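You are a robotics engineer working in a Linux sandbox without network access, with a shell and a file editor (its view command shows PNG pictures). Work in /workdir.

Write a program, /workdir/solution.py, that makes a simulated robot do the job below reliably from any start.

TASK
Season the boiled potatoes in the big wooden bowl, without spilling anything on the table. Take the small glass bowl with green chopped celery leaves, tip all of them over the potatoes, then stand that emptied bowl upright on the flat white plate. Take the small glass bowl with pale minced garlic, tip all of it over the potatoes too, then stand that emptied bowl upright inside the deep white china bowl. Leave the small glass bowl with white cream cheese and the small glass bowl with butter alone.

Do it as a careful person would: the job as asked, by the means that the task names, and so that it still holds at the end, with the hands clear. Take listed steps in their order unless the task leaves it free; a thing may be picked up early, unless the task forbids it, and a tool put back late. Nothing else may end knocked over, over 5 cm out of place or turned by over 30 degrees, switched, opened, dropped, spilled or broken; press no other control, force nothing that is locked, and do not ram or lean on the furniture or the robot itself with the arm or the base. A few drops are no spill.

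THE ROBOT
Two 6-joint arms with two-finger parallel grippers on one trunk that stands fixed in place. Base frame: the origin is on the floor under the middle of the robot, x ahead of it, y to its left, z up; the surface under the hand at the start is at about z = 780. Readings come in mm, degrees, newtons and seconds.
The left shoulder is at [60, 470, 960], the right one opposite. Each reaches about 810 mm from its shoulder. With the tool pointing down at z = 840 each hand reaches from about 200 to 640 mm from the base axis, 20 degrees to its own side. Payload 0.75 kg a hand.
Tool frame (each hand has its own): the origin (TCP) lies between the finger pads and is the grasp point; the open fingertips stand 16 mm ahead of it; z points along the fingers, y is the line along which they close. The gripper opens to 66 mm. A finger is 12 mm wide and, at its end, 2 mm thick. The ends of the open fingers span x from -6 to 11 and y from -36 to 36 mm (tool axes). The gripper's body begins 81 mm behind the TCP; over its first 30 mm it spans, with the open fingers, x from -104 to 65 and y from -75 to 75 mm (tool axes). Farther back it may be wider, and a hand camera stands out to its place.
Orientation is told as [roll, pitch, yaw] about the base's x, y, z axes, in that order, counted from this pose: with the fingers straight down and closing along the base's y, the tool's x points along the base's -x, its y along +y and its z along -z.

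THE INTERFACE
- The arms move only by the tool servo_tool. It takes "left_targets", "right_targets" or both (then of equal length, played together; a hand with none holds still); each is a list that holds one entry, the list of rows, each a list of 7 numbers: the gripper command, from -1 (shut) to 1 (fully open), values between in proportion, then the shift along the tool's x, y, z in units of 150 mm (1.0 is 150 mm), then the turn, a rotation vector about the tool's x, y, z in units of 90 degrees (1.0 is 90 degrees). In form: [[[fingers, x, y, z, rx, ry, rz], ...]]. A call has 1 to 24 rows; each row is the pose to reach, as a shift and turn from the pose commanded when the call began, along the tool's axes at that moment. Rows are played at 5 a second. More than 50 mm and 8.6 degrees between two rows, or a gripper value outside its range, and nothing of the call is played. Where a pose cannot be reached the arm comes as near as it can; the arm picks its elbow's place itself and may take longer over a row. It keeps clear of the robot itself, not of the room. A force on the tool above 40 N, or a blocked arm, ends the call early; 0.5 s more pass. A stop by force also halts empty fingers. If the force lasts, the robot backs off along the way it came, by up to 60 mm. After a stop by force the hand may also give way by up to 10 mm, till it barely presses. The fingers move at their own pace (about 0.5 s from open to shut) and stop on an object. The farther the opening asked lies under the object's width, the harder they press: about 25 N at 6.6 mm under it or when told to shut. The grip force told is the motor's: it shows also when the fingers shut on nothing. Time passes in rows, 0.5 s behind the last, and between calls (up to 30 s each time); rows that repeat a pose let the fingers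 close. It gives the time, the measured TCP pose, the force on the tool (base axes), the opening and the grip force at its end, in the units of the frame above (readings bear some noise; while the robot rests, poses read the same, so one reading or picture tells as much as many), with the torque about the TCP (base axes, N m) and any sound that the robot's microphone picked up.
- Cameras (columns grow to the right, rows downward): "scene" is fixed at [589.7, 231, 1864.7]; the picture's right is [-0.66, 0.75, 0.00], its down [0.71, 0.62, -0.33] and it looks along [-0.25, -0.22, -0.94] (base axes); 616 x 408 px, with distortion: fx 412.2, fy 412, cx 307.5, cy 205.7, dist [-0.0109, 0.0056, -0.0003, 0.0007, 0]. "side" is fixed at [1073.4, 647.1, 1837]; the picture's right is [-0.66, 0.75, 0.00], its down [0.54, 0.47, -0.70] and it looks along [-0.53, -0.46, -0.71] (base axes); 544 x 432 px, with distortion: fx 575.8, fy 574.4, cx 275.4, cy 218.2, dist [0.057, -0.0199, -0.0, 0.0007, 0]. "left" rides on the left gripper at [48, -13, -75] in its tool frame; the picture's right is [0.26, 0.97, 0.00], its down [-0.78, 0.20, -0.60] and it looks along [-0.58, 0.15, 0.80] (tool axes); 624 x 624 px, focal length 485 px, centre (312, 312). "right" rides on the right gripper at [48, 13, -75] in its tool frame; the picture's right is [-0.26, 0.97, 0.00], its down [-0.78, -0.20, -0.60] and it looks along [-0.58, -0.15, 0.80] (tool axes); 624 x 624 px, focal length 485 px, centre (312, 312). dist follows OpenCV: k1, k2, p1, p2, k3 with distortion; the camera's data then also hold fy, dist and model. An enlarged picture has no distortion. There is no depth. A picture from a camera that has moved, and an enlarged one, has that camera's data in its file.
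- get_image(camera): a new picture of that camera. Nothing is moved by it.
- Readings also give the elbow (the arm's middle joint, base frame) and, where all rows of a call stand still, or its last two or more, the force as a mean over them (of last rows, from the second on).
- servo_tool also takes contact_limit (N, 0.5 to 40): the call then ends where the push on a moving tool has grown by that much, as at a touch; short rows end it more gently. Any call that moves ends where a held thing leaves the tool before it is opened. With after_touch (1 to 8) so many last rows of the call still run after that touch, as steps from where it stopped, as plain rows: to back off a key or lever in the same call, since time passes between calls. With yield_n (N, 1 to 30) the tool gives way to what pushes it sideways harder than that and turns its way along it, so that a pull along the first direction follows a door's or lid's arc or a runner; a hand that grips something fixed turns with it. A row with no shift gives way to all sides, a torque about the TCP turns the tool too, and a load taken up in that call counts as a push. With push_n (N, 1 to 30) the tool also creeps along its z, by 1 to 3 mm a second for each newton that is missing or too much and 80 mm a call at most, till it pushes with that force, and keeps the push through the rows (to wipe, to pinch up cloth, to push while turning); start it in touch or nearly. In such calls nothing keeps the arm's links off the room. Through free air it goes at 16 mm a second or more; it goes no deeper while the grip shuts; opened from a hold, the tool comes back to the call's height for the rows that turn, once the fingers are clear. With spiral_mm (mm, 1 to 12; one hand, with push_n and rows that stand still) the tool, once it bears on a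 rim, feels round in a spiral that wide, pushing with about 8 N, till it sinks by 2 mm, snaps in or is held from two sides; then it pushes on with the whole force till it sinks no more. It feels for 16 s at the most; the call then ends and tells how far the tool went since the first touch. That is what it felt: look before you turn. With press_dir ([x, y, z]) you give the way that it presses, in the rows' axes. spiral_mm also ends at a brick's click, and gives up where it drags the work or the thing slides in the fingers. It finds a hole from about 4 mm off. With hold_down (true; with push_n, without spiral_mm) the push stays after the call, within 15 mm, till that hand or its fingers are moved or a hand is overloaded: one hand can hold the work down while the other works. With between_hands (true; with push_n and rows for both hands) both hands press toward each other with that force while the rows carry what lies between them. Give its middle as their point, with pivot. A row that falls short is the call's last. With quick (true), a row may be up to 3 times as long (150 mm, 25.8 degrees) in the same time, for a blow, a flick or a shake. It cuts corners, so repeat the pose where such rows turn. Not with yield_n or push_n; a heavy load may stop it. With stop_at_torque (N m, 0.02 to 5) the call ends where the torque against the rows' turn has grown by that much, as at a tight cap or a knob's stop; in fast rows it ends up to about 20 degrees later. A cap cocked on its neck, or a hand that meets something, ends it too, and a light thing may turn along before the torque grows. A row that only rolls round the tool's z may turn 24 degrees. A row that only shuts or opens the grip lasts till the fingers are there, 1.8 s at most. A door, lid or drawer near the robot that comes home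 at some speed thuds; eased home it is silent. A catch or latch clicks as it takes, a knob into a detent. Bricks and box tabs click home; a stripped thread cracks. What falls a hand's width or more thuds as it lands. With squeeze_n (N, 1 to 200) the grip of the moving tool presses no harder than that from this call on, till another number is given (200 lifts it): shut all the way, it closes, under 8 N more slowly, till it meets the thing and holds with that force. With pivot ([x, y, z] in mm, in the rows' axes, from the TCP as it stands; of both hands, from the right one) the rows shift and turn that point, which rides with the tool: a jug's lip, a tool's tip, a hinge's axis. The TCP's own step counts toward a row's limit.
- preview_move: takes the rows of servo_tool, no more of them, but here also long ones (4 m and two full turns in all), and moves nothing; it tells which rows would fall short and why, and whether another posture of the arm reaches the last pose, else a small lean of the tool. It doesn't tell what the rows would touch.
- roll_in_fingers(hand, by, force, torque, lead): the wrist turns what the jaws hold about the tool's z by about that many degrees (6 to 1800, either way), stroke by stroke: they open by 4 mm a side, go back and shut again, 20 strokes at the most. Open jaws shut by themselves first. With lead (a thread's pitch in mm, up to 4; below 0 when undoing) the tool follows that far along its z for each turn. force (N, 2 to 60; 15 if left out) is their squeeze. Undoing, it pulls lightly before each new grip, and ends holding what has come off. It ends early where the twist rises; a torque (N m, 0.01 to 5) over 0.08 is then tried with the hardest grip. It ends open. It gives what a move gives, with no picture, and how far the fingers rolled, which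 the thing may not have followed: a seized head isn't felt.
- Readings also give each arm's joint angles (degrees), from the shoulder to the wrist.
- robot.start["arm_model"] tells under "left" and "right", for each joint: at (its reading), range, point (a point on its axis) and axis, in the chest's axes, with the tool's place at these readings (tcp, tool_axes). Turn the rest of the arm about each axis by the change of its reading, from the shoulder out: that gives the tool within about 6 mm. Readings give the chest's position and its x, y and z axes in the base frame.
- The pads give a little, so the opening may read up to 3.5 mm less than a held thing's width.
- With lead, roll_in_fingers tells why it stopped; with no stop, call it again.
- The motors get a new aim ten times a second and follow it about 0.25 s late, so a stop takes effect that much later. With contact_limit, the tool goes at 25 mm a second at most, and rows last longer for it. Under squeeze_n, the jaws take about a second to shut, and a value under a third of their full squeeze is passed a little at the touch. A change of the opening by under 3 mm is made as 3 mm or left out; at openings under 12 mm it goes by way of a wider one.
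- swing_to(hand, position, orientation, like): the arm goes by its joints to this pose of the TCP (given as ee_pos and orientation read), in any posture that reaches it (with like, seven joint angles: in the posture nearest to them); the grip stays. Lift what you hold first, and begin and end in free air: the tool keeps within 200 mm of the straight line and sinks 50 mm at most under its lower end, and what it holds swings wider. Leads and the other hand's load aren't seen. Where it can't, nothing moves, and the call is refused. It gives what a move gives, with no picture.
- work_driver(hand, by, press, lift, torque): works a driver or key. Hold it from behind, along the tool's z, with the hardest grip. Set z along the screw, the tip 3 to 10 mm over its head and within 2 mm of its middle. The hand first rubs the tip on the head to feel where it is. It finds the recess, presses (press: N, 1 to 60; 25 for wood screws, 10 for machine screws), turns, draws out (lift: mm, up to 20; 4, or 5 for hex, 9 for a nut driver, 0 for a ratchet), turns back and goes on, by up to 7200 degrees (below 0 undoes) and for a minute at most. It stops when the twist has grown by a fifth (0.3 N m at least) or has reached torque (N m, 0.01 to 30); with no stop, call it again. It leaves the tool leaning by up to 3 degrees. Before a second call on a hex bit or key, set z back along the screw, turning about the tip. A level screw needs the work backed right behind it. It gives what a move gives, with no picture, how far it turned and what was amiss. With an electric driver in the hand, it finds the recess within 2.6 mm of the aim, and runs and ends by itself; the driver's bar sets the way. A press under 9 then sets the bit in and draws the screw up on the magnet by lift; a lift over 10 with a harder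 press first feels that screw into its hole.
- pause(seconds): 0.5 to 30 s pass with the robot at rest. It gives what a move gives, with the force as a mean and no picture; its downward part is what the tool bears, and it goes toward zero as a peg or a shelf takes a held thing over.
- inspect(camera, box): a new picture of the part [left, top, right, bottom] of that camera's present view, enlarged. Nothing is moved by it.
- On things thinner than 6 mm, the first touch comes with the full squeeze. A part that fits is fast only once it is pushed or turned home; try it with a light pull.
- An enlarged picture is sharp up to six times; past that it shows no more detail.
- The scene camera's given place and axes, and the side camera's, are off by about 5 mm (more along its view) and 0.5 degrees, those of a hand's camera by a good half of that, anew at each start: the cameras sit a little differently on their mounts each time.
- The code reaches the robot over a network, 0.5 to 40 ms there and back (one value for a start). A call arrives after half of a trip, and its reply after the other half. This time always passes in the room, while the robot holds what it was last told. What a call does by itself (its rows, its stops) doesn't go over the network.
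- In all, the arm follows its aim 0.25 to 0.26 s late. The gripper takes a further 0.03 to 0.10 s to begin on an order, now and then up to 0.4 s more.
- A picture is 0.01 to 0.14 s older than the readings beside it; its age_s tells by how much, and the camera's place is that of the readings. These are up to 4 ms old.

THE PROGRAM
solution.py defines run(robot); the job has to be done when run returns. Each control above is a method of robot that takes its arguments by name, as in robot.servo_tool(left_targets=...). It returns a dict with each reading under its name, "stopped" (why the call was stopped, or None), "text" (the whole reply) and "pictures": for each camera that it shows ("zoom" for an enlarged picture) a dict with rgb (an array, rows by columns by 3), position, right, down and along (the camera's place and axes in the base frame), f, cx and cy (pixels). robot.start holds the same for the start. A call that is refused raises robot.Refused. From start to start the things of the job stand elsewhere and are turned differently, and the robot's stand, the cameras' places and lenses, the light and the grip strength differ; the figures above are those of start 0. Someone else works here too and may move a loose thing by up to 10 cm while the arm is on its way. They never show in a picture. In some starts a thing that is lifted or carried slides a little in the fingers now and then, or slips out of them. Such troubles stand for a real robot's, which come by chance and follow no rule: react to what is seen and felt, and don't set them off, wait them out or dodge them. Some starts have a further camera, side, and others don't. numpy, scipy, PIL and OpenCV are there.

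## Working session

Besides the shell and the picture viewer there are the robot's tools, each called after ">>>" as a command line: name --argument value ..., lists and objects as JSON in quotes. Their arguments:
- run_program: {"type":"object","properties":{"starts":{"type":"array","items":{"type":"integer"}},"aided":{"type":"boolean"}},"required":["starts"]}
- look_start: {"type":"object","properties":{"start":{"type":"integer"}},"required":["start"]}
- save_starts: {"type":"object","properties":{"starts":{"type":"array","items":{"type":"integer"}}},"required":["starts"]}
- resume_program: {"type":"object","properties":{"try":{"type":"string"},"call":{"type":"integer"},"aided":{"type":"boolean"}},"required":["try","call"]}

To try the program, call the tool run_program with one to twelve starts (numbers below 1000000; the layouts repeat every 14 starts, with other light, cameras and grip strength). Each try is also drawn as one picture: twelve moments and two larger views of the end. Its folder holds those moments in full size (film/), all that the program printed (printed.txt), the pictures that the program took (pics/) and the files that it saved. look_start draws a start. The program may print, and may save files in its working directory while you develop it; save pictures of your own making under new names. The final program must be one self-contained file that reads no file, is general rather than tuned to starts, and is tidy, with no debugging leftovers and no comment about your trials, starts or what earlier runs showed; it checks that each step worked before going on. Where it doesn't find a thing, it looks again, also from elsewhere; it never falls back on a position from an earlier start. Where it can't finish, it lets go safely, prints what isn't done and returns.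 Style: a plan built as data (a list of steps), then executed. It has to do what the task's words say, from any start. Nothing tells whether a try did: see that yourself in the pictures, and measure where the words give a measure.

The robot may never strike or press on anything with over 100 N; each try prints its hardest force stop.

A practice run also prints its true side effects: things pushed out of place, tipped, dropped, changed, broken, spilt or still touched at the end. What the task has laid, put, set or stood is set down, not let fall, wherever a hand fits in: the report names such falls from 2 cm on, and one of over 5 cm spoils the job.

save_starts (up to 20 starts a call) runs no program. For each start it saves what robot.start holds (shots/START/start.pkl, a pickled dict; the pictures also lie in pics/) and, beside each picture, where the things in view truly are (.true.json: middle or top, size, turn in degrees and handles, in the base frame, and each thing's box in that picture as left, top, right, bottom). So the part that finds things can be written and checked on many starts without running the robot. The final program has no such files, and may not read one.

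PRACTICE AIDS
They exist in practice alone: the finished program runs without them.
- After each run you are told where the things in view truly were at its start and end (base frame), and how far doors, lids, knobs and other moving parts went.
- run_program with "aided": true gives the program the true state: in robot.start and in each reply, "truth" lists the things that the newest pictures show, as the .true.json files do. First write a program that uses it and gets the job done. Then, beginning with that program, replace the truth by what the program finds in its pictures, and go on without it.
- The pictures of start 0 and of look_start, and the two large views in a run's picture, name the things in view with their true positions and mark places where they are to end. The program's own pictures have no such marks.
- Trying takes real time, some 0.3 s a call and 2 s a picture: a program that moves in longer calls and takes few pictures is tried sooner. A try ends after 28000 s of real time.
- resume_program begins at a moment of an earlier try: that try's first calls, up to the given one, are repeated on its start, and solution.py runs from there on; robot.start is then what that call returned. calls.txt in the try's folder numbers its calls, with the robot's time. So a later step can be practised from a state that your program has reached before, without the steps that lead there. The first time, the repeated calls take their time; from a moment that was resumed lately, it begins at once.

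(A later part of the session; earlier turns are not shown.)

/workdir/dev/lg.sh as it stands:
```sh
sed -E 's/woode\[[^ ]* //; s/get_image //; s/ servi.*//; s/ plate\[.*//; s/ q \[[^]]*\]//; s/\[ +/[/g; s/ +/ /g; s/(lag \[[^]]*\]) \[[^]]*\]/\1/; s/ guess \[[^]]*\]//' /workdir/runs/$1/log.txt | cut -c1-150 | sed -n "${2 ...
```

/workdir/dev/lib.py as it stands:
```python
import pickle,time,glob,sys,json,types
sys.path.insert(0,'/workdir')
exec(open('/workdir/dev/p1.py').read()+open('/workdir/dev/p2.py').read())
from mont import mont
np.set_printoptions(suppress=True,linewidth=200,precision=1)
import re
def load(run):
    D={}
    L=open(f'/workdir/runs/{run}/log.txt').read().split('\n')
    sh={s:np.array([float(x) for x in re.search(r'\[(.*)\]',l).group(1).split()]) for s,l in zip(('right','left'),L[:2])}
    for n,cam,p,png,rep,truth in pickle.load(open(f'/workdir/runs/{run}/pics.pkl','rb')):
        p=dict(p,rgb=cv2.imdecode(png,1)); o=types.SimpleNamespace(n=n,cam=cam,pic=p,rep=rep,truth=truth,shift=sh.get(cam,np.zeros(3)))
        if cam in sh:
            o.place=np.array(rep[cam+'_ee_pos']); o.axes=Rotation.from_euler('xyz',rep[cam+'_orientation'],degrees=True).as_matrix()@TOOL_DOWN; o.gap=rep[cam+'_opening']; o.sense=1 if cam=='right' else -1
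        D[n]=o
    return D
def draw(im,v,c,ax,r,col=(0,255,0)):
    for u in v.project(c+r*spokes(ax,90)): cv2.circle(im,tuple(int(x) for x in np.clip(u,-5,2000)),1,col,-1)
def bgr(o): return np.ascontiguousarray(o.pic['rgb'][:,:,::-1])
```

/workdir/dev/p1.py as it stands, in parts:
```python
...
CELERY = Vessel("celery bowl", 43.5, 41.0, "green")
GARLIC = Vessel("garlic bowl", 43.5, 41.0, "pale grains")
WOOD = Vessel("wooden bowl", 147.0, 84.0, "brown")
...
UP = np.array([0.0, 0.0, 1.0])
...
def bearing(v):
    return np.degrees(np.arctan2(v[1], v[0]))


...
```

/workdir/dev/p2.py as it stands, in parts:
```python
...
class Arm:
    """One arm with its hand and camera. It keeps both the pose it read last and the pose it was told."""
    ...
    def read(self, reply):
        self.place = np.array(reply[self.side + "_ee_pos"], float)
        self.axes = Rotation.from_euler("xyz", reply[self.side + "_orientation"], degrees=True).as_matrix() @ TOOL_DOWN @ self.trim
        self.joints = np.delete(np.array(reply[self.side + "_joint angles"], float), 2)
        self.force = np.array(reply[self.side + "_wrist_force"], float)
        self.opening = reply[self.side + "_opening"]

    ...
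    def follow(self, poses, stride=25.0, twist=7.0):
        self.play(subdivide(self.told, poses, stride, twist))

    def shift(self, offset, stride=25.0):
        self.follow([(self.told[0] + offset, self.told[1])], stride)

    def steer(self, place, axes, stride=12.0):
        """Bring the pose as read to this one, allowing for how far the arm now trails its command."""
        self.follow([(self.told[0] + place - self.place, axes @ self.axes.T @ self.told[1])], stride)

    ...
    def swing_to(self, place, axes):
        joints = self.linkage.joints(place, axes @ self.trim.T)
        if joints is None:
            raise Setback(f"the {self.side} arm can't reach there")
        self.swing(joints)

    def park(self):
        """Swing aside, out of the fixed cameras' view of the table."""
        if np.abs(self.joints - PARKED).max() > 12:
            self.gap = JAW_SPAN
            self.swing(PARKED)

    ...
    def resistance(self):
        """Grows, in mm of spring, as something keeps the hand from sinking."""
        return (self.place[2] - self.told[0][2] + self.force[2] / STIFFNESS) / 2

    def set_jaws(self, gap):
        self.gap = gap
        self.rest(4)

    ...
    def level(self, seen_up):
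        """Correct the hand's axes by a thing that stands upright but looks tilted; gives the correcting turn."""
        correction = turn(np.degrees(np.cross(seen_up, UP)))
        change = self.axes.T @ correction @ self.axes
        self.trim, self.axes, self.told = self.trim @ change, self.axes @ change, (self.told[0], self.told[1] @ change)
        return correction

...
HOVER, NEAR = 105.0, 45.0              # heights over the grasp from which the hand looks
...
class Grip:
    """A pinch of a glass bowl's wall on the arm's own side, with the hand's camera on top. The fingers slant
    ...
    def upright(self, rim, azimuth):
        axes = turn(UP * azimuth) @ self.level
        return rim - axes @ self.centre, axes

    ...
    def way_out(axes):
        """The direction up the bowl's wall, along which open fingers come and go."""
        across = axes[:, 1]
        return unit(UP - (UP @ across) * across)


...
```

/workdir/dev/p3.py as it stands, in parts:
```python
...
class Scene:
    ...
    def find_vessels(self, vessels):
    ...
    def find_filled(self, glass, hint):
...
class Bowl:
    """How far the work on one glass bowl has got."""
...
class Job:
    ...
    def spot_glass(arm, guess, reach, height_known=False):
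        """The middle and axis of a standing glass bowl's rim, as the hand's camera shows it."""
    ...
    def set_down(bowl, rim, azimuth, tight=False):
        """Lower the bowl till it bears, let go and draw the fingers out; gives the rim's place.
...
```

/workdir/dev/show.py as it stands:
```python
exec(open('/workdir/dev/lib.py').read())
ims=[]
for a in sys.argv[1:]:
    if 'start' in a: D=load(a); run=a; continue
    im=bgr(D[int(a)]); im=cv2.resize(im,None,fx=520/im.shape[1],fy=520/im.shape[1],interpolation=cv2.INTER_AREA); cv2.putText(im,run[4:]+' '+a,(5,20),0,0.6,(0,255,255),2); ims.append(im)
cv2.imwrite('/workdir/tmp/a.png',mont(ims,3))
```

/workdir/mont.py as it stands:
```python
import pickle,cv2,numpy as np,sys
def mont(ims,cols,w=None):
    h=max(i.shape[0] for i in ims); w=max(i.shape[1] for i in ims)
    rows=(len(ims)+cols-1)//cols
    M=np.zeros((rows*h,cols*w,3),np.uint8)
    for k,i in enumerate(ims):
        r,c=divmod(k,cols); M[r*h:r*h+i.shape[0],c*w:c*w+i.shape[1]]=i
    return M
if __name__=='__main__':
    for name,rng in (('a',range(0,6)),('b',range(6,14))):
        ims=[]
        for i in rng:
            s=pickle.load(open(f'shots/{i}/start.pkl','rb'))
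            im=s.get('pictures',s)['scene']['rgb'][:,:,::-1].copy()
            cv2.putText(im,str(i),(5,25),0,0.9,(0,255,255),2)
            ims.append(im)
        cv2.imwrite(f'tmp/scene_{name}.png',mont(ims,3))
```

View /workdir/runs/013_start26/film.png

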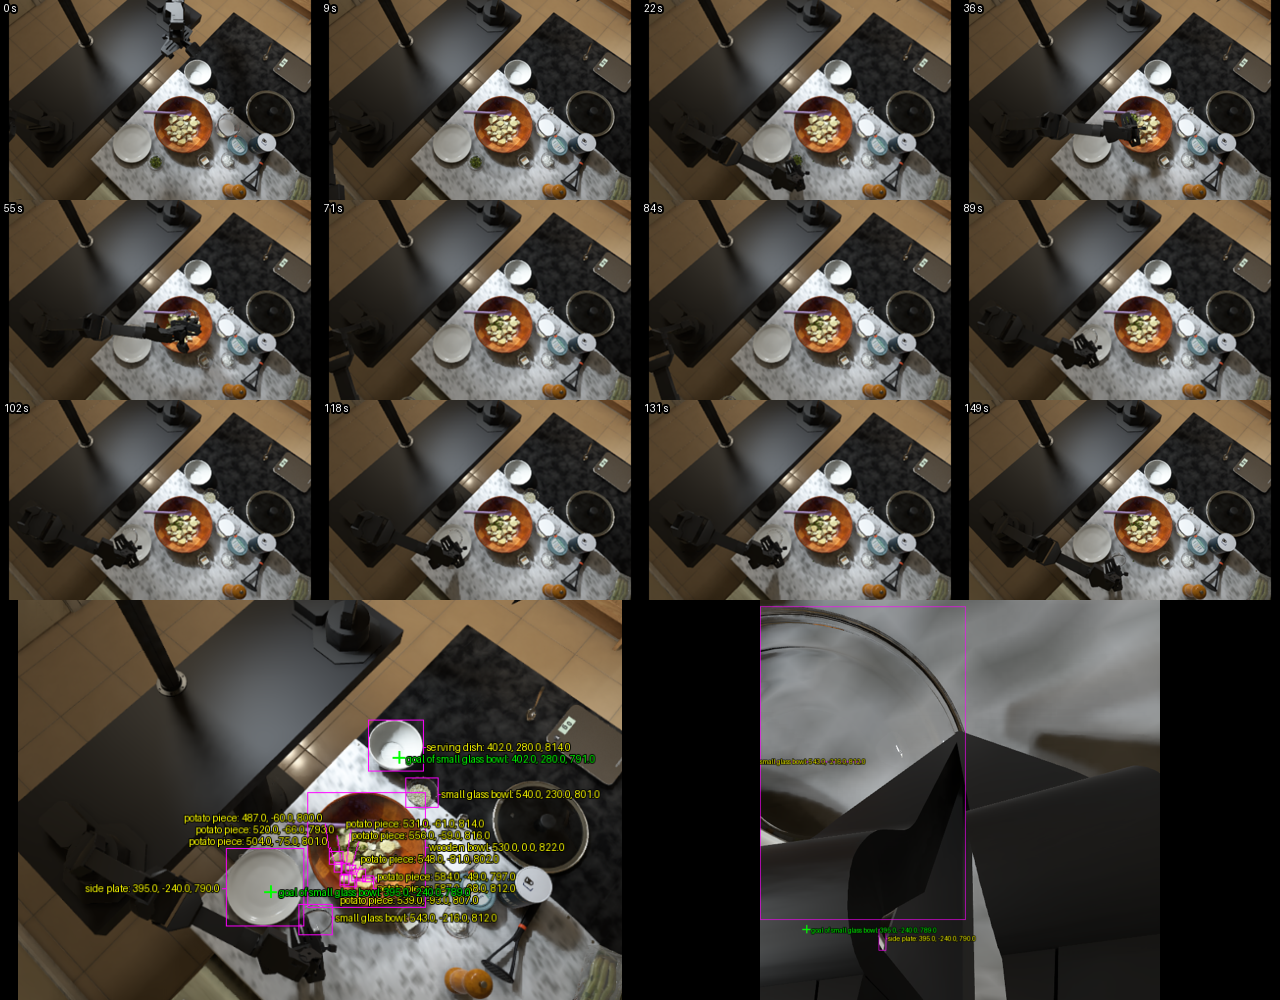

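```bash
cd /workdir; cat > dev/slide.py <<'E'
exec(open('/workdir/dev/lib.py').read())
for run in sys.argv[1:]:
    D=load(run); print(run); out=[]
    for n,o in D.items():
        if o.cam in('left','right') and o.gap<12 and o.truth:
            G=[t for t in o.truth if t['name']=='small glass bowl']
            if not G: continue
            tr=min(G,key=lambda t:np.linalg.norm(t['centre']-o.place))
            c=(np.array(tr['centre'])-o.place)@o.axes
            out.append('%d%s t%.0f g%.1f %s T%d'%(n,o.cam[0],o.rep['clock'],o.gap,','.join('%.0f'%v for v in c),tr['tilt']))
    print('  '+' | '.join(out))
E
python3 dev/slide.py 013_start2{0,5,6,7}; grep -E '#(8|10|11|19|20|28) r' runs/013_start26/log.txt | sed -E 's/lag.*F/F/' | cut -c1-140; python3 dev/show.py 013_start26 16 29 33 013_start20 17 31 35
```

```text
013_start20
  18r t24 g5.2 -0,-31,12 T2 | 20r t26 g5.2 -0,-31,12 T2 | 22r t32 g4.4 -1,-28,14 T0 | 29r t54 g3.3 -0,-30,17 T7 | 31r t58 g3.3 0,-32,16 T9 | 33r t60 g3.3 1,-32,16 T8 | 37r t67 g3.3 3,-34,17 T9 | 39r t73 g3.3 -0,-32,16 T9 | 42r t79 g3.3 2,-35,18 T9 | 44r t84 g3.3 0,-32,16 T9 | 47r t90 g2.6 4,-35,19 T15 | 49r t96 g2.6 1,-32,19 T15 | 52r t102 g2.6 4,-35,21 T17 | 54r t108 g2.6 2,-32,19 T17 | 57r t114 g2.6 5,-35,21 T17 | 59r t120 g2.6 2,-32,19 T17
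013_start25
  17r t22 g4.6 -2,-32,16 T1 | 19r t25 g4.6 -2,-33,16 T2 | 21r t31 g4.6 -2,-34,17 T3 | 28r t52 g4.1 -1,-34,18 T3 | 30r t56 g4.1 -0,-32,19 T5 | 32r t58 g4.1 0,-32,20 T5 | 35r t64 g4.1 -2,-30,18 T6 | 37r t70 g4.1 0,-32,20 T5 | 39r t72 g4.1 -0,-32,19 T6 | 42r t78 g3.6 -0,-30,18 T8 | 44r t84 g3.6 1,-33,20 T7 | 46r t86 g3.6 0,-32,21 T8 | 74l t116 g3.6 0,33,16 T4 | 76l t118 g3.6 -0,33,15 T7 | 78l t125 g3.1 -2,33,16 T3 | 85l t147 g2.2 2,32,19 T14 | 87l t151 g2.2 5,33,22 T18 | 89l t153 g2.2 6,33,22 T20
013_start26
  16r t22 g3.9 -6,-33,24 T4 | 18r t24 g3.9 -4,-33,24 T5 | 22r t36 g3.9 -2,-32,25 T3 | 29r t58 g3.0 -1,-32,27 T4 | 31r t63 g3.0 -7,-33,26 T6 | 33r t65 g3.0 -6,-33,25 T5 | 36r t71 g2.8 -6,-33,25 T9 | 38r t76 g2.8 -6,-32,26 T8 | 40r t78 g2.8 -6,-33,26 T8 | 43r t84 g2.4 -6,-33,27 T14 | 45r t89 g2.3 -5,-32,28 T15 | 47r t91 g2.3 -5,-33,28 T14 | 50r t97 g2.3 -5,-33,31 T17 | 52r t102 g2.3 -6,-32,38 T15 | 54r t105 g2.3 -6,-33,37 T15 | 57r t110 g2.3 -7,-32,41 T14 | 59r t116 g2.3 -7,-31,41 T14 | 61r t118 g2.3 -7,-32,41 T13 | 64r t124 g2.3 -10,-30,47 T10 | 66r t129 g2.3 -12,-29,53 T9 | 68r t131 g2.3 -12,-30,53 T9
013_start27
  17r t24 g4.3 -4,-31,19 T1 | 19r t27 g4.3 -3,-32,19 T4 | 21r t33 g4.3 -5,-30,19 T2 | 28r t55 g3.5 -1,-31,21 T5 | 30r t59 g2.9 1,-32,22 T15 | 32r t61 g2.9 2,-32,23 T14 | 60l t92 g4.2 0,33,14 T3 | 62l t94 g4.2 -1,33,15 T3 | 64l t100 g3.5 -1,30,17 T5 | 71l t121 g2.1 2,30,22 T18 | 73l t126 g2.2 3,34,21 T19 | 75l t129 g2.2 4,35,20 T21
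  #8 r n6 [ 599.  -244.2  860. ] F [-34.1  -7.2  -0.5] gap 34.0 q [ 14.  58.  39.  27.  86. 133.] res -2.1 t 16
  #10 r n2 [ 590.9 -247.2  833.3] F [24.6  6.6 -1.2] gap 34.0 q [ 14.  58.  44.  27.  83. 131.] res -8.4 t 17
  #11 r n1 [ 586.6 -247.2  817.6] F [33.6  7.3 -5. ] gap 34.0 q [ 14.  57.  48.  27.  79. 130.] res -15.1 t 18
  #19 r n16 [ 570.6 -214.5  932. ] F [-17.9  -6.5  -4.4] gap 3.9 q [ 18.  52.  35.  26.  95. 142.] res -1.8 t 28
  #20 r n13 [ 569.3 -213.8  942.2] F [-22.   -6.8  -3.7] gap 3.9 q [ 18.  51.  36.  26.  95. 142.] res -1.5 t 31
  #28 r n36 [508.5 -61.3 910.2] F [-13.7  -8.8  -4. ] gap 3.0 q [ 34.  54.  35.  25.  84. 157.] res -1.7 t 58Traceback (most recent call last):
  File "/workdir/dev/show.py", line 5, in <module>
    im=bgr(D[int(a)]); im=cv2.resize(im,None,fx=520/im.shape[1],fy=520/im.shape[1],interpolation=cv2.INTER_AREA); cv2.putText(im,run[4:]+' '+a,(5,20),0,0.6,(0,255,255),2); ims.append(im)
           ~^^^^^^^^
KeyError: 17
```

```bash
cd /workdir; ls runs/013_start27/film runs/013_start27/pics | head -70 | tr '\n' ' '; python3 dev/show.py 013_start27 19 28 30 62 64 71
```

```text
runs/013_start27/film: 00_0s.png 01_11s.png 02_33s.png 03_39s.png 04_59s.png 05_78s.png 06_85s.png 07_100s.png 08_121s.png 09_136s.png 10_146s.png 11_146s.png  runs/013_start27/pics: 000_left.json 000_left.png 000_right.json 000_right.png 000_scene.json 000_scene.png 000_side.json 000_side.png 004_scene.json 004_scene.png 005_scene.json 005_scene.png 006_zoom.json 006_zoom.png 007_zoom.json 007_zoom.png 009_right.json 009_right.png 012_right.json 012_right.png 015_right.json 015_right.png 020_right.json 020_right.png 022_right.json 022_right.png 025_right.json 025_right.png 026_scene.json 026_scene.png 035_right.json 035_right.png 038_right.json 038_right.png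 040_right.json 040_right.png 054_right.json 054_right.png 057_scene.json 057_scene.png 058_scene.json 058_scene.png 059_zoom.json 059_zoom.png 060_zoom.json 060_zoom.png 062_left.json 062_left.png 065_left.json 065_left.png 068_left.json 068_left.png 073_left.json 073_left.png 075_left.json 
```

View /workdir/tmp/a.png

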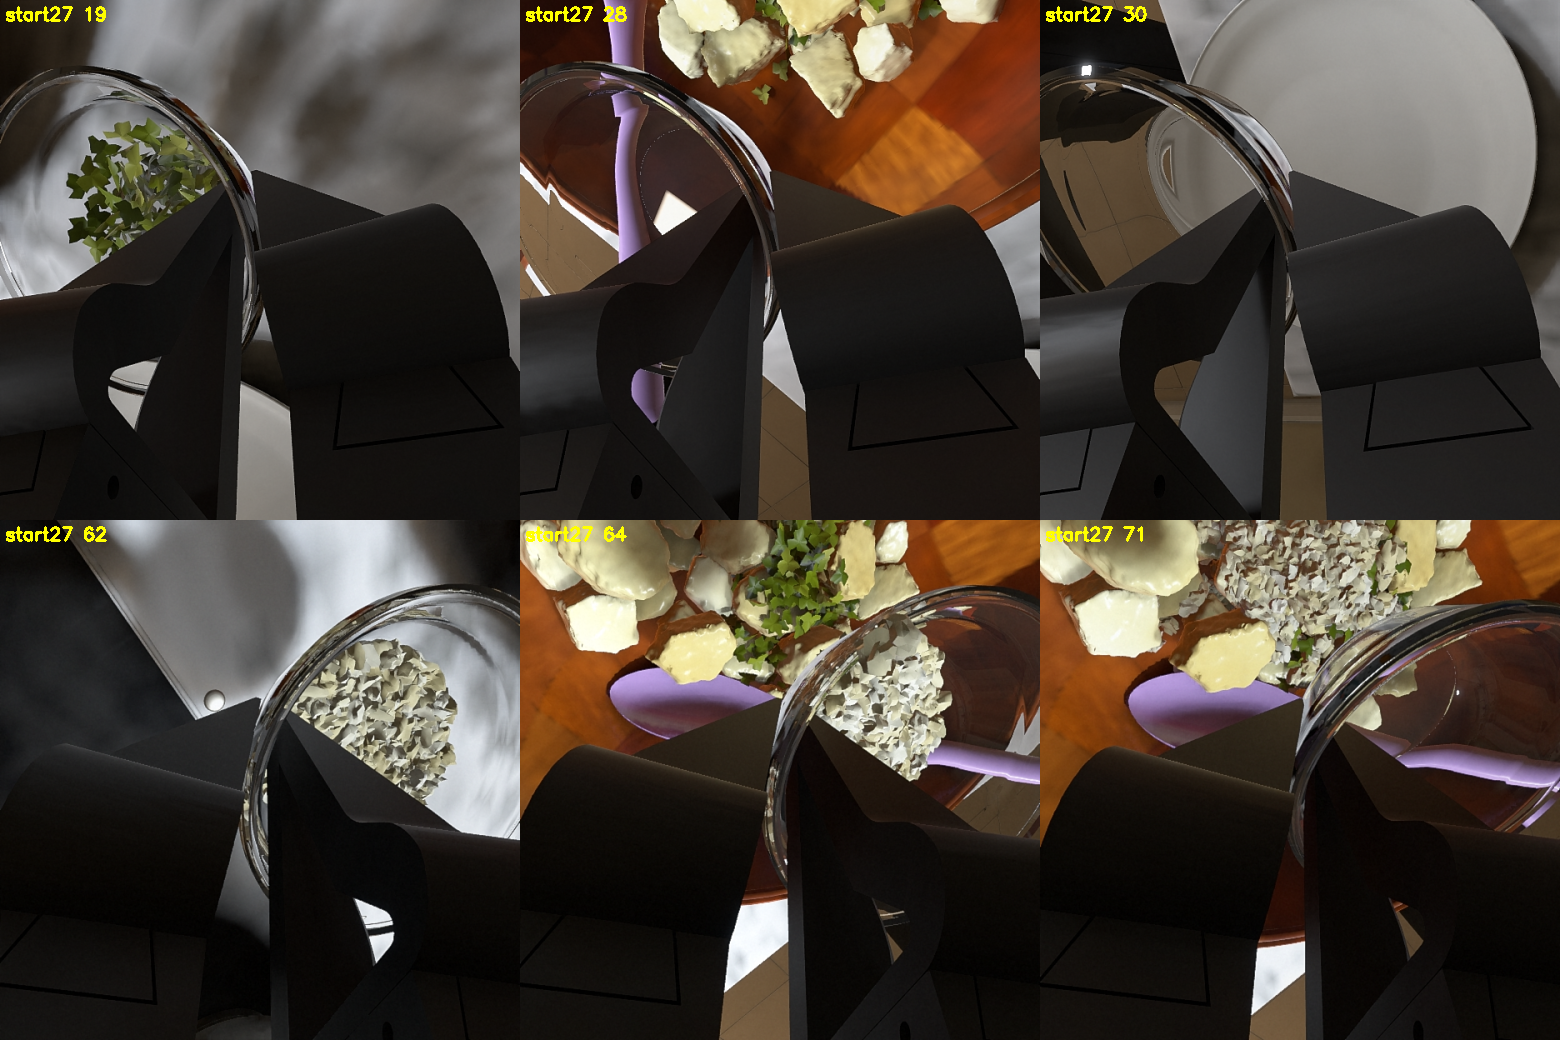

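```bash
cd /workdir; python3 - <<'E'
exec(open('/workdir/dev/lib.py').read())
D=load('013_start27'); print([(n,o.cam) for n,o in D.items() if o.cam not in('left','right')])
ims=[]
for n in [k for k,o in D.items() if o.cam=='scene' and 'dist' not in o.pic][-4:]:
    im=bgr(D[n]); ims.append(cv2.resize(im,None,fx=640/im.shape[1],fy=640/im.shape[1],interpolation=cv2.INTER_AREA))
cv2.imwrite('/workdir/tmp/a.png',mont(ims,2))
E
sh dev/lg.sh 013_start27 28 50
```

```text
[(3, 'scene'), (4, 'scene'), (5, 'scene'), (6, 'scene'), (22, 'scene'), (46, 'scene'), (47, 'scene'), (48, 'scene'), (49, 'scene'), (65, 'scene'), (89, 'scene'), (90, 'scene'), (91, 'scene'), (92, 'scene'), (93, 'scene'), (94, 'scene')]
 #13 PIC right glass[600,-180,801]/0
 match_glass 0.43 [594.3 -179.3 814.6]
 fit_glass 0.48 [594.6 -179.1 815.7] ax[-0.5 0.4]
 #14 r n4 [620.6 -214.1 816.3] lag [-0.1 1.4 3. ] F [-1.9 -0.6 3.4] gap 13.0 res 2.9 t 22
 #15 r n3 [618.5 -208.1 811.2] lag [1.5 0.6 6.2] F [4.4 1.2 4.9] gap 13.0 res 5.2 t 23
 #16 r n4 [618.3 -207.9 810.7] lag [1.3 0.8 5.7] F [3.4 0.1 6.1] gap 4.3 res 5.4 t 24
 #17 PIC right glass[599,-178,801]/1
 grip [20. 15. 5. 0.] seen [17.1 18. 8.2 2. ] share 0.28 middle [595.7 -179. 795.6]
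 #18 r n7 [610.7 -209.2 838.8] lag [-6.3 -0.5 -31.2] F [-0.3 0.2 -9.7] gap 4.3 res -19.6 t 27
 #19 PIC right glass[591,-179,830]/4
 grip [20. 15. 5. 0.] seen [18.2 17.2 9.4 1.7] share 0.32 middle [587.3 -180.6 824.4]
== tip tip the celery over the potatoes
 #20 r n19 [513.4 -44.8 920.4] lag [1.5 -2.5 -11.5] F [19.3 13.7 2.2] gap 4.3 res -4.8 t 33
 #21 PIC right glass[488,-21,910]/2
 grip [20. 15. 5. 0.] seen [18.4 18.2 10.9 0.9] share 0.26 middle [484.9 -21.5 905.5]
 #22 PIC scene glass[488,-20,909]/2
 match_vessel wooden bowl 0.80 [582. 54. 864.]
 #24 r n45 [539.1 29.8 1012. ] lag [2.1 0. -0.3] F [-15.9 -13.1 5.8] gap 3.8 res 2.3 t 44
 #25 r n10 [538. 29.3 1011.9] lag [1. -0.5 -0.4] F [-9.6 -8.8 5. ] gap 3.8 res 1.9 t 46
 #27 r n36 [512.4 -43.3 908.5] lag [0.5 -1. -23.4] F [26. 20. -2.6] gap 3.5 res -12.8 t 55
== stand stand the celery bowl on the plate
 #28 PIC right glass[489,-16,898]/5
 grip [20. 15. 5. 0.] seen [11. 14.7 6.7 -0.3] share 0.21 middle [483.6 -20.2 893.8]
```

View /workdir/tmp/a.png

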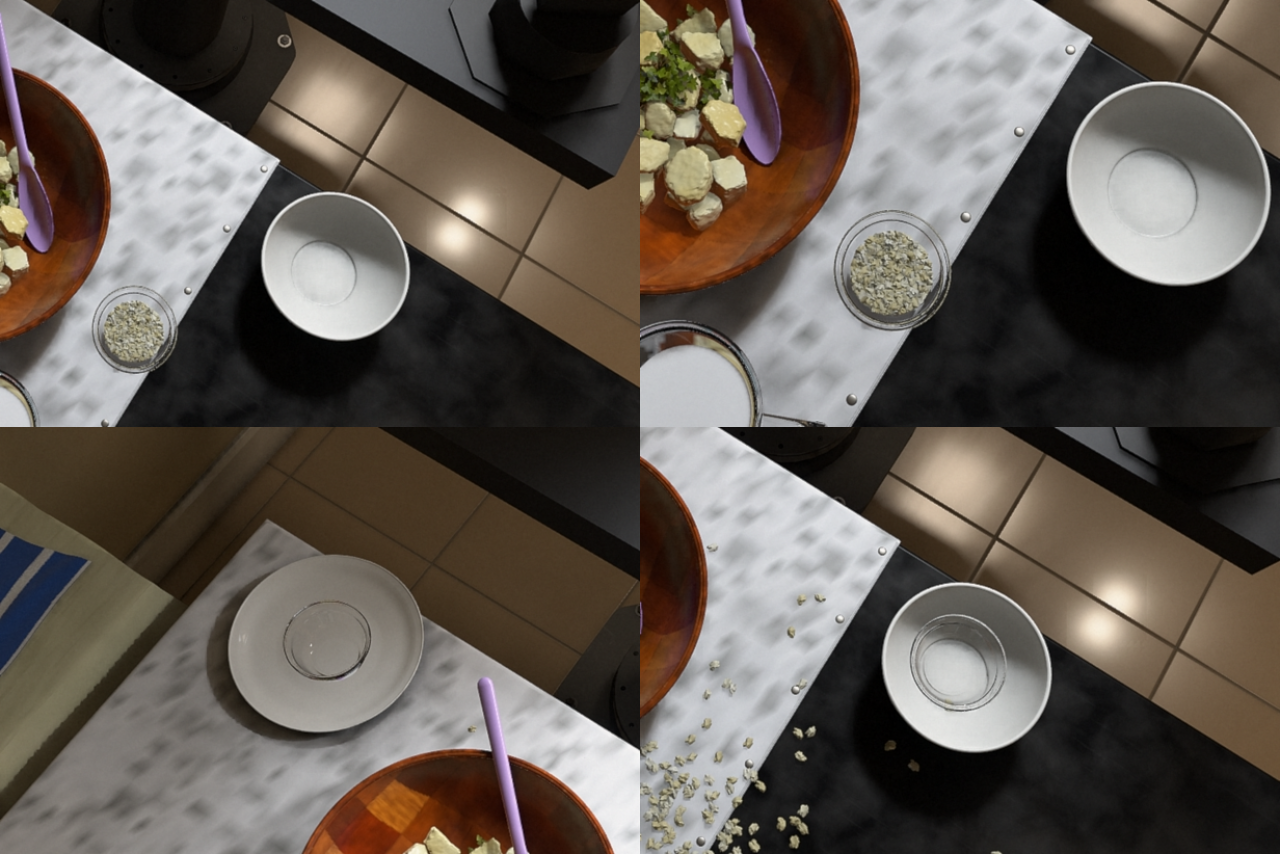

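```bash
cd /workdir
cat > dev/e4.py <<'E'
import pickle as _pk
np.set_printoptions(suppress=True, linewidth=220, precision=1)
PICS=[]
def pic(arm,tag):
    r=arm.robot.get_image(camera=arm.side); p=r['pictures'][arm.side]
    G=[t for t in r['truth'] if t['name']=='small glass bowl']
    PICS.append((tag,arm.side,p,arm.place,arm.axes,arm.trim,arm.mount_shift,arm.opening,G))
    if not G: return 'none'
    t=min(G,key=lambda t:np.linalg.norm(t['centre']-arm.place))
    return '%s T%d Y%d'%(','.join('%.0f'%v for v in (t['centre']-arm.place)@arm.axes),t['tilt'],t['yaw'])
def locate(job,glass,arm):
    scene=job.scene
    scene.find_filled(glass,np.array([560,-arm.sense*230,800.]))
    guess=scene.place(glass,arm); toward=bearing(guess-arm.linkage.shoulder)
    arm.swing_to(*Grip(-arm.sense,30).upright(guess+HOVER*UP,toward+75*arm.sense))
    rim,axis=job.spot_glass(arm,guess,50)
    rim=arm.place+arm.level(axis)@(rim-arm.place)
    return rim,toward+75*arm.sense
def run(robot):
    job=Job(robot)
    for arm in job.arms: arm.park()
    job.scene.find_vessels([WOOD])
    arm=job.arms[0]
    rim,az=locate(job,CELERY,arm); print(rim,az)
    g=Grip(-arm.sense,0,15,0); place,axes=g.upright(rim,az); w=g.way_out(axes)
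    arm.follow([(place+HOVER*w,axes)]); print('hover',pic(arm,'hover'),arm.joints)
    arm.gap=34
    arm.steer(place+NEAR*w,axes); print('near',pic(arm,'near'))
    for flare in (15,8,22):
        for depth in (-6,0,4,8,12,16):
            place,axes=Grip(-arm.sense,0,flare,depth).upright(rim,az)
            if depth==-6:
                arm.shift(45*w); arm.steer(place+22*w,axes)
            arm.steer(place,axes,stride=8); arm.set_jaws(0)
            print(flare,depth,'true depth %.1f'%(rim[2]-arm.place[2]),'gap',arm.opening,pic(arm,(flare,depth)),'res %.1f'%arm.resistance())
            arm.set_jaws(22)
    _pk.dump(PICS,open('e4.pkl','wb'))
E
cat dev/p1.py dev/p2.py dev/p3.py dev/e4.py > solution.py
```

```text
(no output)
```

>>> run_program --starts '[21]' --aided true

```text
start 21: the program ran to its end; ended at 96 s after 89 calls; force stops 0; side effects: none; picture: runs/014_start21/film.png
truly, at the start (base frame, mm): small glass bowl middle [600.0, -230.0, 801.0], turned -90.0 degrees; wooden bowl middle [580.0, 0.0, 822.0], turned -90.0 degrees; side plate middle [445.0, -240.0, 790.0], turned -90.0 degrees; small glass bowl middle [588.0, 363.0, 801.0], turned -141.0 degrees; serving dish middle [407.0, 279.0, 814.0], turned -162.0 degrees; serving spoon middle [484.0, -4.0, 845.0], turned -134.0 degrees; potato piece middle [507.0, 11.0, 798.0], turned -89.0 degrees; potato piece middle [521.0, 25.0, 795.0], turned -89.0 degrees; potato piece middle [531.0, -3.0, 815.0], turned -97.0 degrees; potato piece middle [522.0, -20.0, 798.0], turned -93.0 degrees; potato piece middle [532.0, 5.0, 796.0], turned -92.0 degrees; potato piece middle [570.0, 45.0, 814.0], turned -86.0 degrees; potato piece middle [552.0, 24.0, 797.0], turned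 -91.0 degrees; potato piece middle [563.0, 0.0, 811.0], turned -85.0 degrees
truly, at the end (base frame, mm): small glass bowl middle [610.0, -225.0, 801.0], turned -95.0 degrees; wooden bowl middle [580.0, 0.0, 822.0], turned -90.0 degrees; side plate middle [445.0, -240.0, 790.0], turned -90.0 degrees; small glass bowl middle [588.0, 363.0, 801.0], turned -141.0 degrees; serving dish middle [407.0, 279.0, 814.0], turned -162.0 degrees; potato piece middle [589.0, -93.0, 807.0], turned -90.0 degrees; potato piece middle [598.0, -81.0, 802.0], turned -95.0 degrees; potato piece middle [554.0, -75.0, 801.0], turned -92.0 degrees; potato piece middle [570.0, -66.0, 793.0], turned -90.0 degrees; potato piece middle [581.0, -61.0, 814.0], turned -83.0 degrees; potato piece middle [537.0, -60.0, 800.0], turned -90.0 degrees; potato piece middle [637.0, -68.0, 812.0], turned -89.0 degrees; potato piece middle [606.0, -59.0, 816.0], turned -80.0 degrees; potato piece middle [559.0, -40.0, 814.0], turned -89.0 degrees; potato piece middle [590.0, -38.0, 814.0], turned -91.0 degrees; potato piece middle [634.0, -49.0, 797.0], turned -70.0 degrees
[ 605.6 -238.   826.1] 98.97608619625066
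hover 13,35,118 T0 Y-90 [ 24.1  28.9  78.9   1.2  58.6 105.8]
near 8,16,100 T0 Y-90
15 -6 true depth -4.5 gap 2.2 8,33,39 T3 Y-92 res -1.3
15 0 true depth -1.3 gap 2.2 10,33,36 T1 Y-93 res 0.3
15 4 true depth 2.1 gap 2.2 8,34,33 T0 Y-92 res 1.4
15 8 true depth 6.9 gap 2.2 8,34,28 T0 Y-93 res 1.3
15 12 true depth 11.0 gap 2.2 9,33,23 T0 Y-93 res 1.3
15 16 true depth 14.6 gap 2.9 8,33,20 T2 Y-91 res 2.4
8 -6 true depth -12.2 gap 2.2 9,38,42 T2 Y-93 res -0.7
8 0 true depth -3.3 gap 3.2 8,36,33 T2 Y-94 res 1.8
8 4 true depth 2.2 gap 4.0 8,37,28 T0 Y-94 res 3.4
8 8 true depth 5.8 gap 4.3 9,36,25 T0 Y-96 res 2.6
8 12 true depth 12.5 gap 4.5 7,34,18 T1 Y-100 res 1.8
8 16 true depth 14.3 gap 5.0 6,33,15 T3 Y-102 res 2.0
22 -6 true depth -28.4 gap 0.0 5,12,64 T0 Y-102 res 2.1
22 0 true depth 4.2 gap 3.0 12,33,33 T5 Y-97 res -1.2
22 4 true depth 4.8 gap 2.4 12,33,33 T5 Y-93 res -1.3
22 8 true depth 6.9 gap 2.9 12,33,31 T5 Y-95 res 0.0
22 12 true depth 11.5 gap 2.9 12,33,26 T5 Y-95 res 0.8
22 16 true depth 15.3 gap 2.9 12,33,22 T6 Y-95 res 0.3
```

```bash
cd /workdir; python3 - <<'E'
s=open('dev/e4.py').read()
s=s[:s.index('def run(')]+'''def run(robot):
    job=Job(robot)
    for arm in job.arms: arm.park()
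    job.scene.find_vessels([WOOD])
    for arm,glass in zip(job.arms,(CELERY,GARLIC)):
      try:
        rim,az=locate(job,glass,arm)
        g=Grip(-arm.sense,0,15,11); place,axes=g.upright(rim,az); w=g.way_out(axes)
        arm.follow([(place+HOVER*w,axes)]); pic(arm,'hover')
        arm.gap=34
        arm.steer(place+NEAR*w,axes); pic(arm,'near')
        arm.steer(place+16*w,axes); pic(arm,'16'); arm.set_jaws(16); arm.steer(place,axes,stride=6); arm.set_jaws(0)
        out=['%.1f %s'%(arm.opening,pic(arm,'shut'))]; top=arm.told; t0=0
        arm.shift(65*UP,10); out.append('%.1f %s'%(arm.opening,pic(arm,'lift')))
        arm.shift(80*UP,20); out.append('%.1f %s'%(arm.opening,pic(arm,'lift2')))
        for k in range(9):
            p,a=arm.told; arm.follow([(p+[-100,-arm.sense*150,20],a),(p,a)],20); out.append('%.1f %s'%(arm.opening,pic(arm,k)))
        print(arm.side,' | '.join(out))
        job.set_down(Bowl(arm,g),rim,az)
      except Setback as e: print(e,out)
      arm.park()
    _pk.dump(PICS,open('e4.pkl','wb'))
'''
open('dev/e5.py','w').write(s)
E
cat dev/p1.py dev/p2.py dev/p3.py dev/e5.py > solution.py
```

```text
(no output)
```

>>> run_program --starts '[26,27,21]' --aided true

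```text
start 26: the program ran to its end; ended at 162 s after 100 calls; force stops 0; side effects: none; picture: runs/015_start26/film.png
truly, at the start (base frame, mm): small glass bowl middle [550.0, -230.0, 801.0], turned -90.0 degrees; wooden bowl middle [530.0, 0.0, 822.0], turned -90.0 degrees; side plate middle [395.0, -240.0, 790.0], turned -90.0 degrees; small glass bowl middle [540.0, 230.0, 801.0], turned -90.0 degrees; serving dish middle [402.0, 280.0, 814.0], turned -89.0 degrees; serving spoon middle [434.0, -4.0, 845.0], turned -134.0 degrees; potato piece middle [457.0, 11.0, 798.0], turned -89.0 degrees; potato piece middle [471.0, 25.0, 795.0], turned -89.0 degrees; potato piece middle [481.0, -3.0, 815.0], turned -97.0 degrees; potato piece middle [520.0, 45.0, 814.0], turned -86.0 degrees; potato piece middle [502.0, 24.0, 797.0], turned -91.0 degrees; potato piece middle [472.0, -20.0, 798.0], turned -93.0 degrees; potato piece middle [513.0, 0.0, 811.0], turned -85.0 degrees; potato piece middle [551.0, 69.0, 803.0], turned -92.0 degrees; potato piece middle [534.0, 22.0, 809.0], turned -97.0 degrees; potato piece middle [569.0, 47.0, 817.0], turned -82.0 degrees
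truly, at the end (base frame, mm): small glass bowl middle [554.0, -224.0, 801.0], turned -82.0 degrees; wooden bowl middle [530.0, 0.0, 822.0], turned -90.0 degrees; side plate middle [394.0, -240.0, 790.0], turned -91.0 degrees; small glass bowl middle [546.0, 227.0, 801.0], turned -95.0 degrees; serving dish middle [383.0, 285.0, 814.0], turned -81.0 degrees; teaspoon middle [620.0, 700.0, 787.0], turned -78.0 degrees; dish cloth middle [601.0, -701.0, 769.0], its own corners [[434.0, -573.0, 769.0], [471.0, -858.0, 769.0], [759.0, -825.0, 769.0], [721.0, -540.0, 770.0]], 100% lying open
right 2.6 12,33,17 T2 Y-84 | 2.5 10,34,17 T4 Y-85 | 2.4 9,34,19 T4 Y-84 | 2.4 9,34,20 T2 Y-84 | 2.4 8,34,19 T2 Y-84 | 2.4 8,35,20 T2 Y-84 | 2.4 9,34,20 T2 Y-84 | 2.4 9,34,19 T2 Y-84 | 2.3 9,34,26 T2 Y-84 | 2.3 9,34,26 T2 Y-83 | 2.3 9,35,26 T2 Y-84 | 2.3 9,34,26 T3 Y-84
left 3.3 10,-33,22 T1 Y-90 | 3.2 9,-34,25 T5 Y-90 | 3.2 7,-34,25 T5 Y-89 | 3.2 7,-34,25 T3 Y-89 | 3.2 7,-34,25 T3 Y-89 | 3.2 7,-34,25 T3 Y-89 | 3.2 7,-34,26 T3 Y-89 | 3.2 7,-35,25 T3 Y-89 | 3.2 7,-35,25 T3 Y-89 | 3.2 7,-34,25 T3 Y-89 | 3.1 7,-34,25 T3 Y-89 | 2.6 7,-35,26 T2 Y-93

start 27: the program ran to its end; ended at 151 s after 87 calls; force stops 0; side effects: none; picture: runs/015_start27/film.png
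truly, at the start (base frame, mm): small glass bowl middle [600.0, -180.0, 801.0], turned -90.0 degrees; wooden bowl middle [580.0, 50.0, 822.0], turned -90.0 degrees; side plate middle [425.0, -238.0, 790.0], turned -100.0 degrees; small glass bowl middle [590.0, 264.0, 801.0], turned -170.0 degrees; serving dish middle [426.0, 400.0, 814.0], turned -78.0 degrees; serving spoon middle [484.0, 46.0, 845.0], turned -134.0 degrees; potato piece middle [507.0, 61.0, 798.0], turned -89.0 degrees; potato piece middle [531.0, 47.0, 815.0], turned -97.0 degrees; potato piece middle [521.0, 75.0, 795.0], turned -89.0 degrees; potato piece middle [523.0, 30.0, 798.0], turned -93.0 degrees; potato piece middle [537.0, -10.0, 800.0], turned -90.0 degrees; potato piece middle [554.0, -25.0, 801.0], turned -92.0 degrees; potato piece middle [559.0, 10.0, 814.0], turned -89.0 degrees; potato piece middle [570.0, 95.0, 814.0], turned -86.0 degrees; potato piece middle [552.0, 74.0, 797.0], turned -91.0 degrees; potato piece middle [563.0, 50.0, 811.0], turned -85.0 degrees
truly, at the end (base frame, mm): small glass bowl middle [614.0, -170.0, 801.0], turned -90.0 degrees; wooden bowl middle [580.0, 50.0, 822.0], turned -90.0 degrees; side plate middle [425.0, -238.0, 790.0], turned -100.0 degrees; small glass bowl middle [611.0, 261.0, 801.0], turned -172.0 degrees; serving dish middle [426.0, 400.0, 814.0], turned -78.0 degrees; dish cloth middle [651.0, -651.0, 769.0], its own corners [[484.0, -523.0, 769.0], [521.0, -808.0, 769.0], [809.0, -775.0, 769.0], [771.0, -490.0, 770.0]], 100% lying open
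right 4.5 -2,32,16 T3 Y-87 | 3.2 -1,32,20 T10 Y-88 | 3.0 -0,32,21 T10 Y-88 | 3.0 -1,32,21 T8 Y-88 | 2.2 0,33,25 T6 Y-89 | 2.2 0,33,29 T6 Y-89 | 2.2 0,33,29 T6 Y-89 | 2.2 -0,33,28 T5 Y-89 | 2.2 0,33,29 T6 Y-89 | 2.1 -1,32,36 T5 Y-89 | 2.2 0,32,43 T5 Y-89 | 2.1 -0,32,42 T6 Y-89
the glass bowl met something too soon ['4.5 -2,32,16 T3 Y-87', '3.2 -1,32,20 T10 Y-88', '3.0 -0,32,21 T10 Y-88', '3.0 -1,32,21 T8 Y-88', '2.2 0,33,25 T6 Y-89', '2.2 0,33,29 T6 Y-89', '2.2 0,33,29 T6 Y-89', '2.2 -0,33,28 T5 Y-89', '2.2 0,33,29 T6 Y-89', '2.1 -1,32,36 T5 Y-89', '2.2 0,32,43 T5 Y-89', '2.1 -0,32,42 T6 Y-89']
left 3.5 1,-33,23 T3 Y-170 | 2.9 0,-32,26 T10 Y-168 | 2.9 0,-32,27 T10 Y-168 | 2.2 0,-32,27 T8 Y-171 | 2.2 1,-32,28 T8 Y-171 | 2.2 0,-31,27 T8 Y-171 | 2.2 0,-31,34 T8 Y-172 | 2.2 0,-31,39 T8 Y-172 | 2.2 0,-31,38 T8 Y-172 | 2.2 0,-31,38 T8 Y-172 | 2.2 -0,-30,43 T9 Y-172 | 2.2 0,-30,48 T9 Y-172
the glass bowl met something too soon ['3.5 1,-33,23 T3 Y-170', '2.9 0,-32,26 T10 Y-168', '2.9 0,-32,27 T10 Y-168', '2.2 0,-32,27 T8 Y-171', '2.2 1,-32,28 T8 Y-171', '2.2 0,-31,27 T8 Y-171', '2.2 0,-31,34 T8 Y-172', '2.2 0,-31,39 T8 Y-172', '2.2 0,-31,38 T8 Y-172', '2.2 0,-31,38 T8 Y-172', '2.2 -0,-30,43 T9 Y-172', '2.2 0,-30,48 T9 Y-172']

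start 21: the program ran to its end; ended at 164 s after 103 calls; force stops 0; side effects: none; picture: runs/015_start21/film.png
truly, at the start (base frame, mm): small glass bowl middle [600.0, -230.0, 801.0], turned -90.0 degrees; wooden bowl middle [580.0, 0.0, 822.0], turned -90.0 degrees; side plate middle [445.0, -240.0, 790.0], turned -90.0 degrees; small glass bowl middle [588.0, 363.0, 801.0], turned -141.0 degrees; serving dish middle [407.0, 279.0, 814.0], turned -162.0 degrees; serving spoon middle [484.0, -4.0, 845.0], turned -134.0 degrees; potato piece middle [507.0, 11.0, 798.0], turned -89.0 degrees; potato piece middle [521.0, 25.0, 795.0], turned -89.0 degrees; potato piece middle [531.0, -3.0, 815.0], turned -97.0 degrees; potato piece middle [522.0, -20.0, 798.0], turned -93.0 degrees; potato piece middle [532.0, 5.0, 796.0], turned -92.0 degrees; potato piece middle [570.0, 45.0, 814.0], turned -86.0 degrees; potato piece middle [552.0, 24.0, 797.0], turned -91.0 degrees; potato piece middle [563.0, 0.0, 811.0], turned -85.0 degrees
truly, at the end (base frame, mm): small glass bowl middle [607.0, -228.0, 801.0], turned -90.0 degrees; wooden bowl middle [580.0, 0.0, 822.0], turned -90.0 degrees; side plate middle [443.0, -240.0, 790.0], turned -90.0 degrees; small glass bowl middle [587.0, 359.0, 801.0], turned -147.0 degrees; serving dish middle [407.0, 279.0, 814.0], turned -162.0 degrees; teaspoon middle [670.0, 700.0, 787.0], turned -78.0 degrees; dish cloth middle [651.0, -701.0, 769.0], its own corners [[484.0, -573.0, 769.0], [521.0, -858.0, 769.0], [809.0, -825.0, 769.0], [771.0, -540.0, 770.0]], 100% lying open
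truly, parts that move: kitchen scale tare button slides from 0 (shut) to 2 (open) mm: -0 at the start, -0 to -0 on the way, -0 at the end
right 2.4 9,33,22 T2 Y-91 | 2.6 7,34,22 T5 Y-92 | 2.4 6,35,22 T5 Y-93 | 2.6 5,34,22 T2 Y-93 | 2.6 6,35,23 T3 Y-93 | 2.6 5,34,23 T3 Y-93 | 2.6 6,34,23 T3 Y-93 | 2.6 5,34,22 T3 Y-93 | 2.6 6,35,22 T3 Y-93 | 2.6 5,34,23 T3 Y-92 | 2.6 6,34,22 T3 Y-92 | 2.6 6,34,23 T3 Y-92
left 4.0 1,-32,15 T1 Y-146 | 3.5 1,-32,17 T6 Y-147 | 3.5 2,-33,17 T6 Y-147 | 3.5 2,-32,18 T4 Y-147 | 3.5 2,-33,18 T4 Y-147 | 3.5 2,-33,17 T4 Y-147 | 3.5 2,-33,17 T4 Y-148 | 3.5 2,-33,18 T4 Y-148 | 3.5 2,-33,18 T5 Y-148 | 3.7 2,-32,18 T5 Y-148 | 3.7 2,-33,18 T5 Y-148 | 3.7 2,-33,17 T5 Y-148
```

```bash
cd /workdir
python3 - <<'E'
exec(open('/workdir/dev/lib.py').read())
P=pickle.load(open('runs/015_start27/e4.pkl','rb'))
ims=[]
for i in (0,1,2,3,7,14):
    tag,side,p,*_=P[i]; im=np.ascontiguousarray(p['rgb'][:,:,::-1]); im=cv2.resize(im,(480,480),interpolation=cv2.INTER_AREA); cv2.putText(im,str(tag),(5,20),0,0.6,(0,255,255),2); ims.append(im)
cv2.imwrite('/workdir/tmp/a.png',mont(ims,3))
s=pickle.load(open('/workdir/shots/0/start.pkl','rb')); a=Arm(types.SimpleNamespace(start=s),'right'); L=a.linkage; print(L.upper,L.fore,L.hand,L.crank,L.shoulder)
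E
```

```text
305.8293805375802 299.96688150527547 199.81206169798654 11.240979794316154 [  60.2 -469.9  960. ]
```

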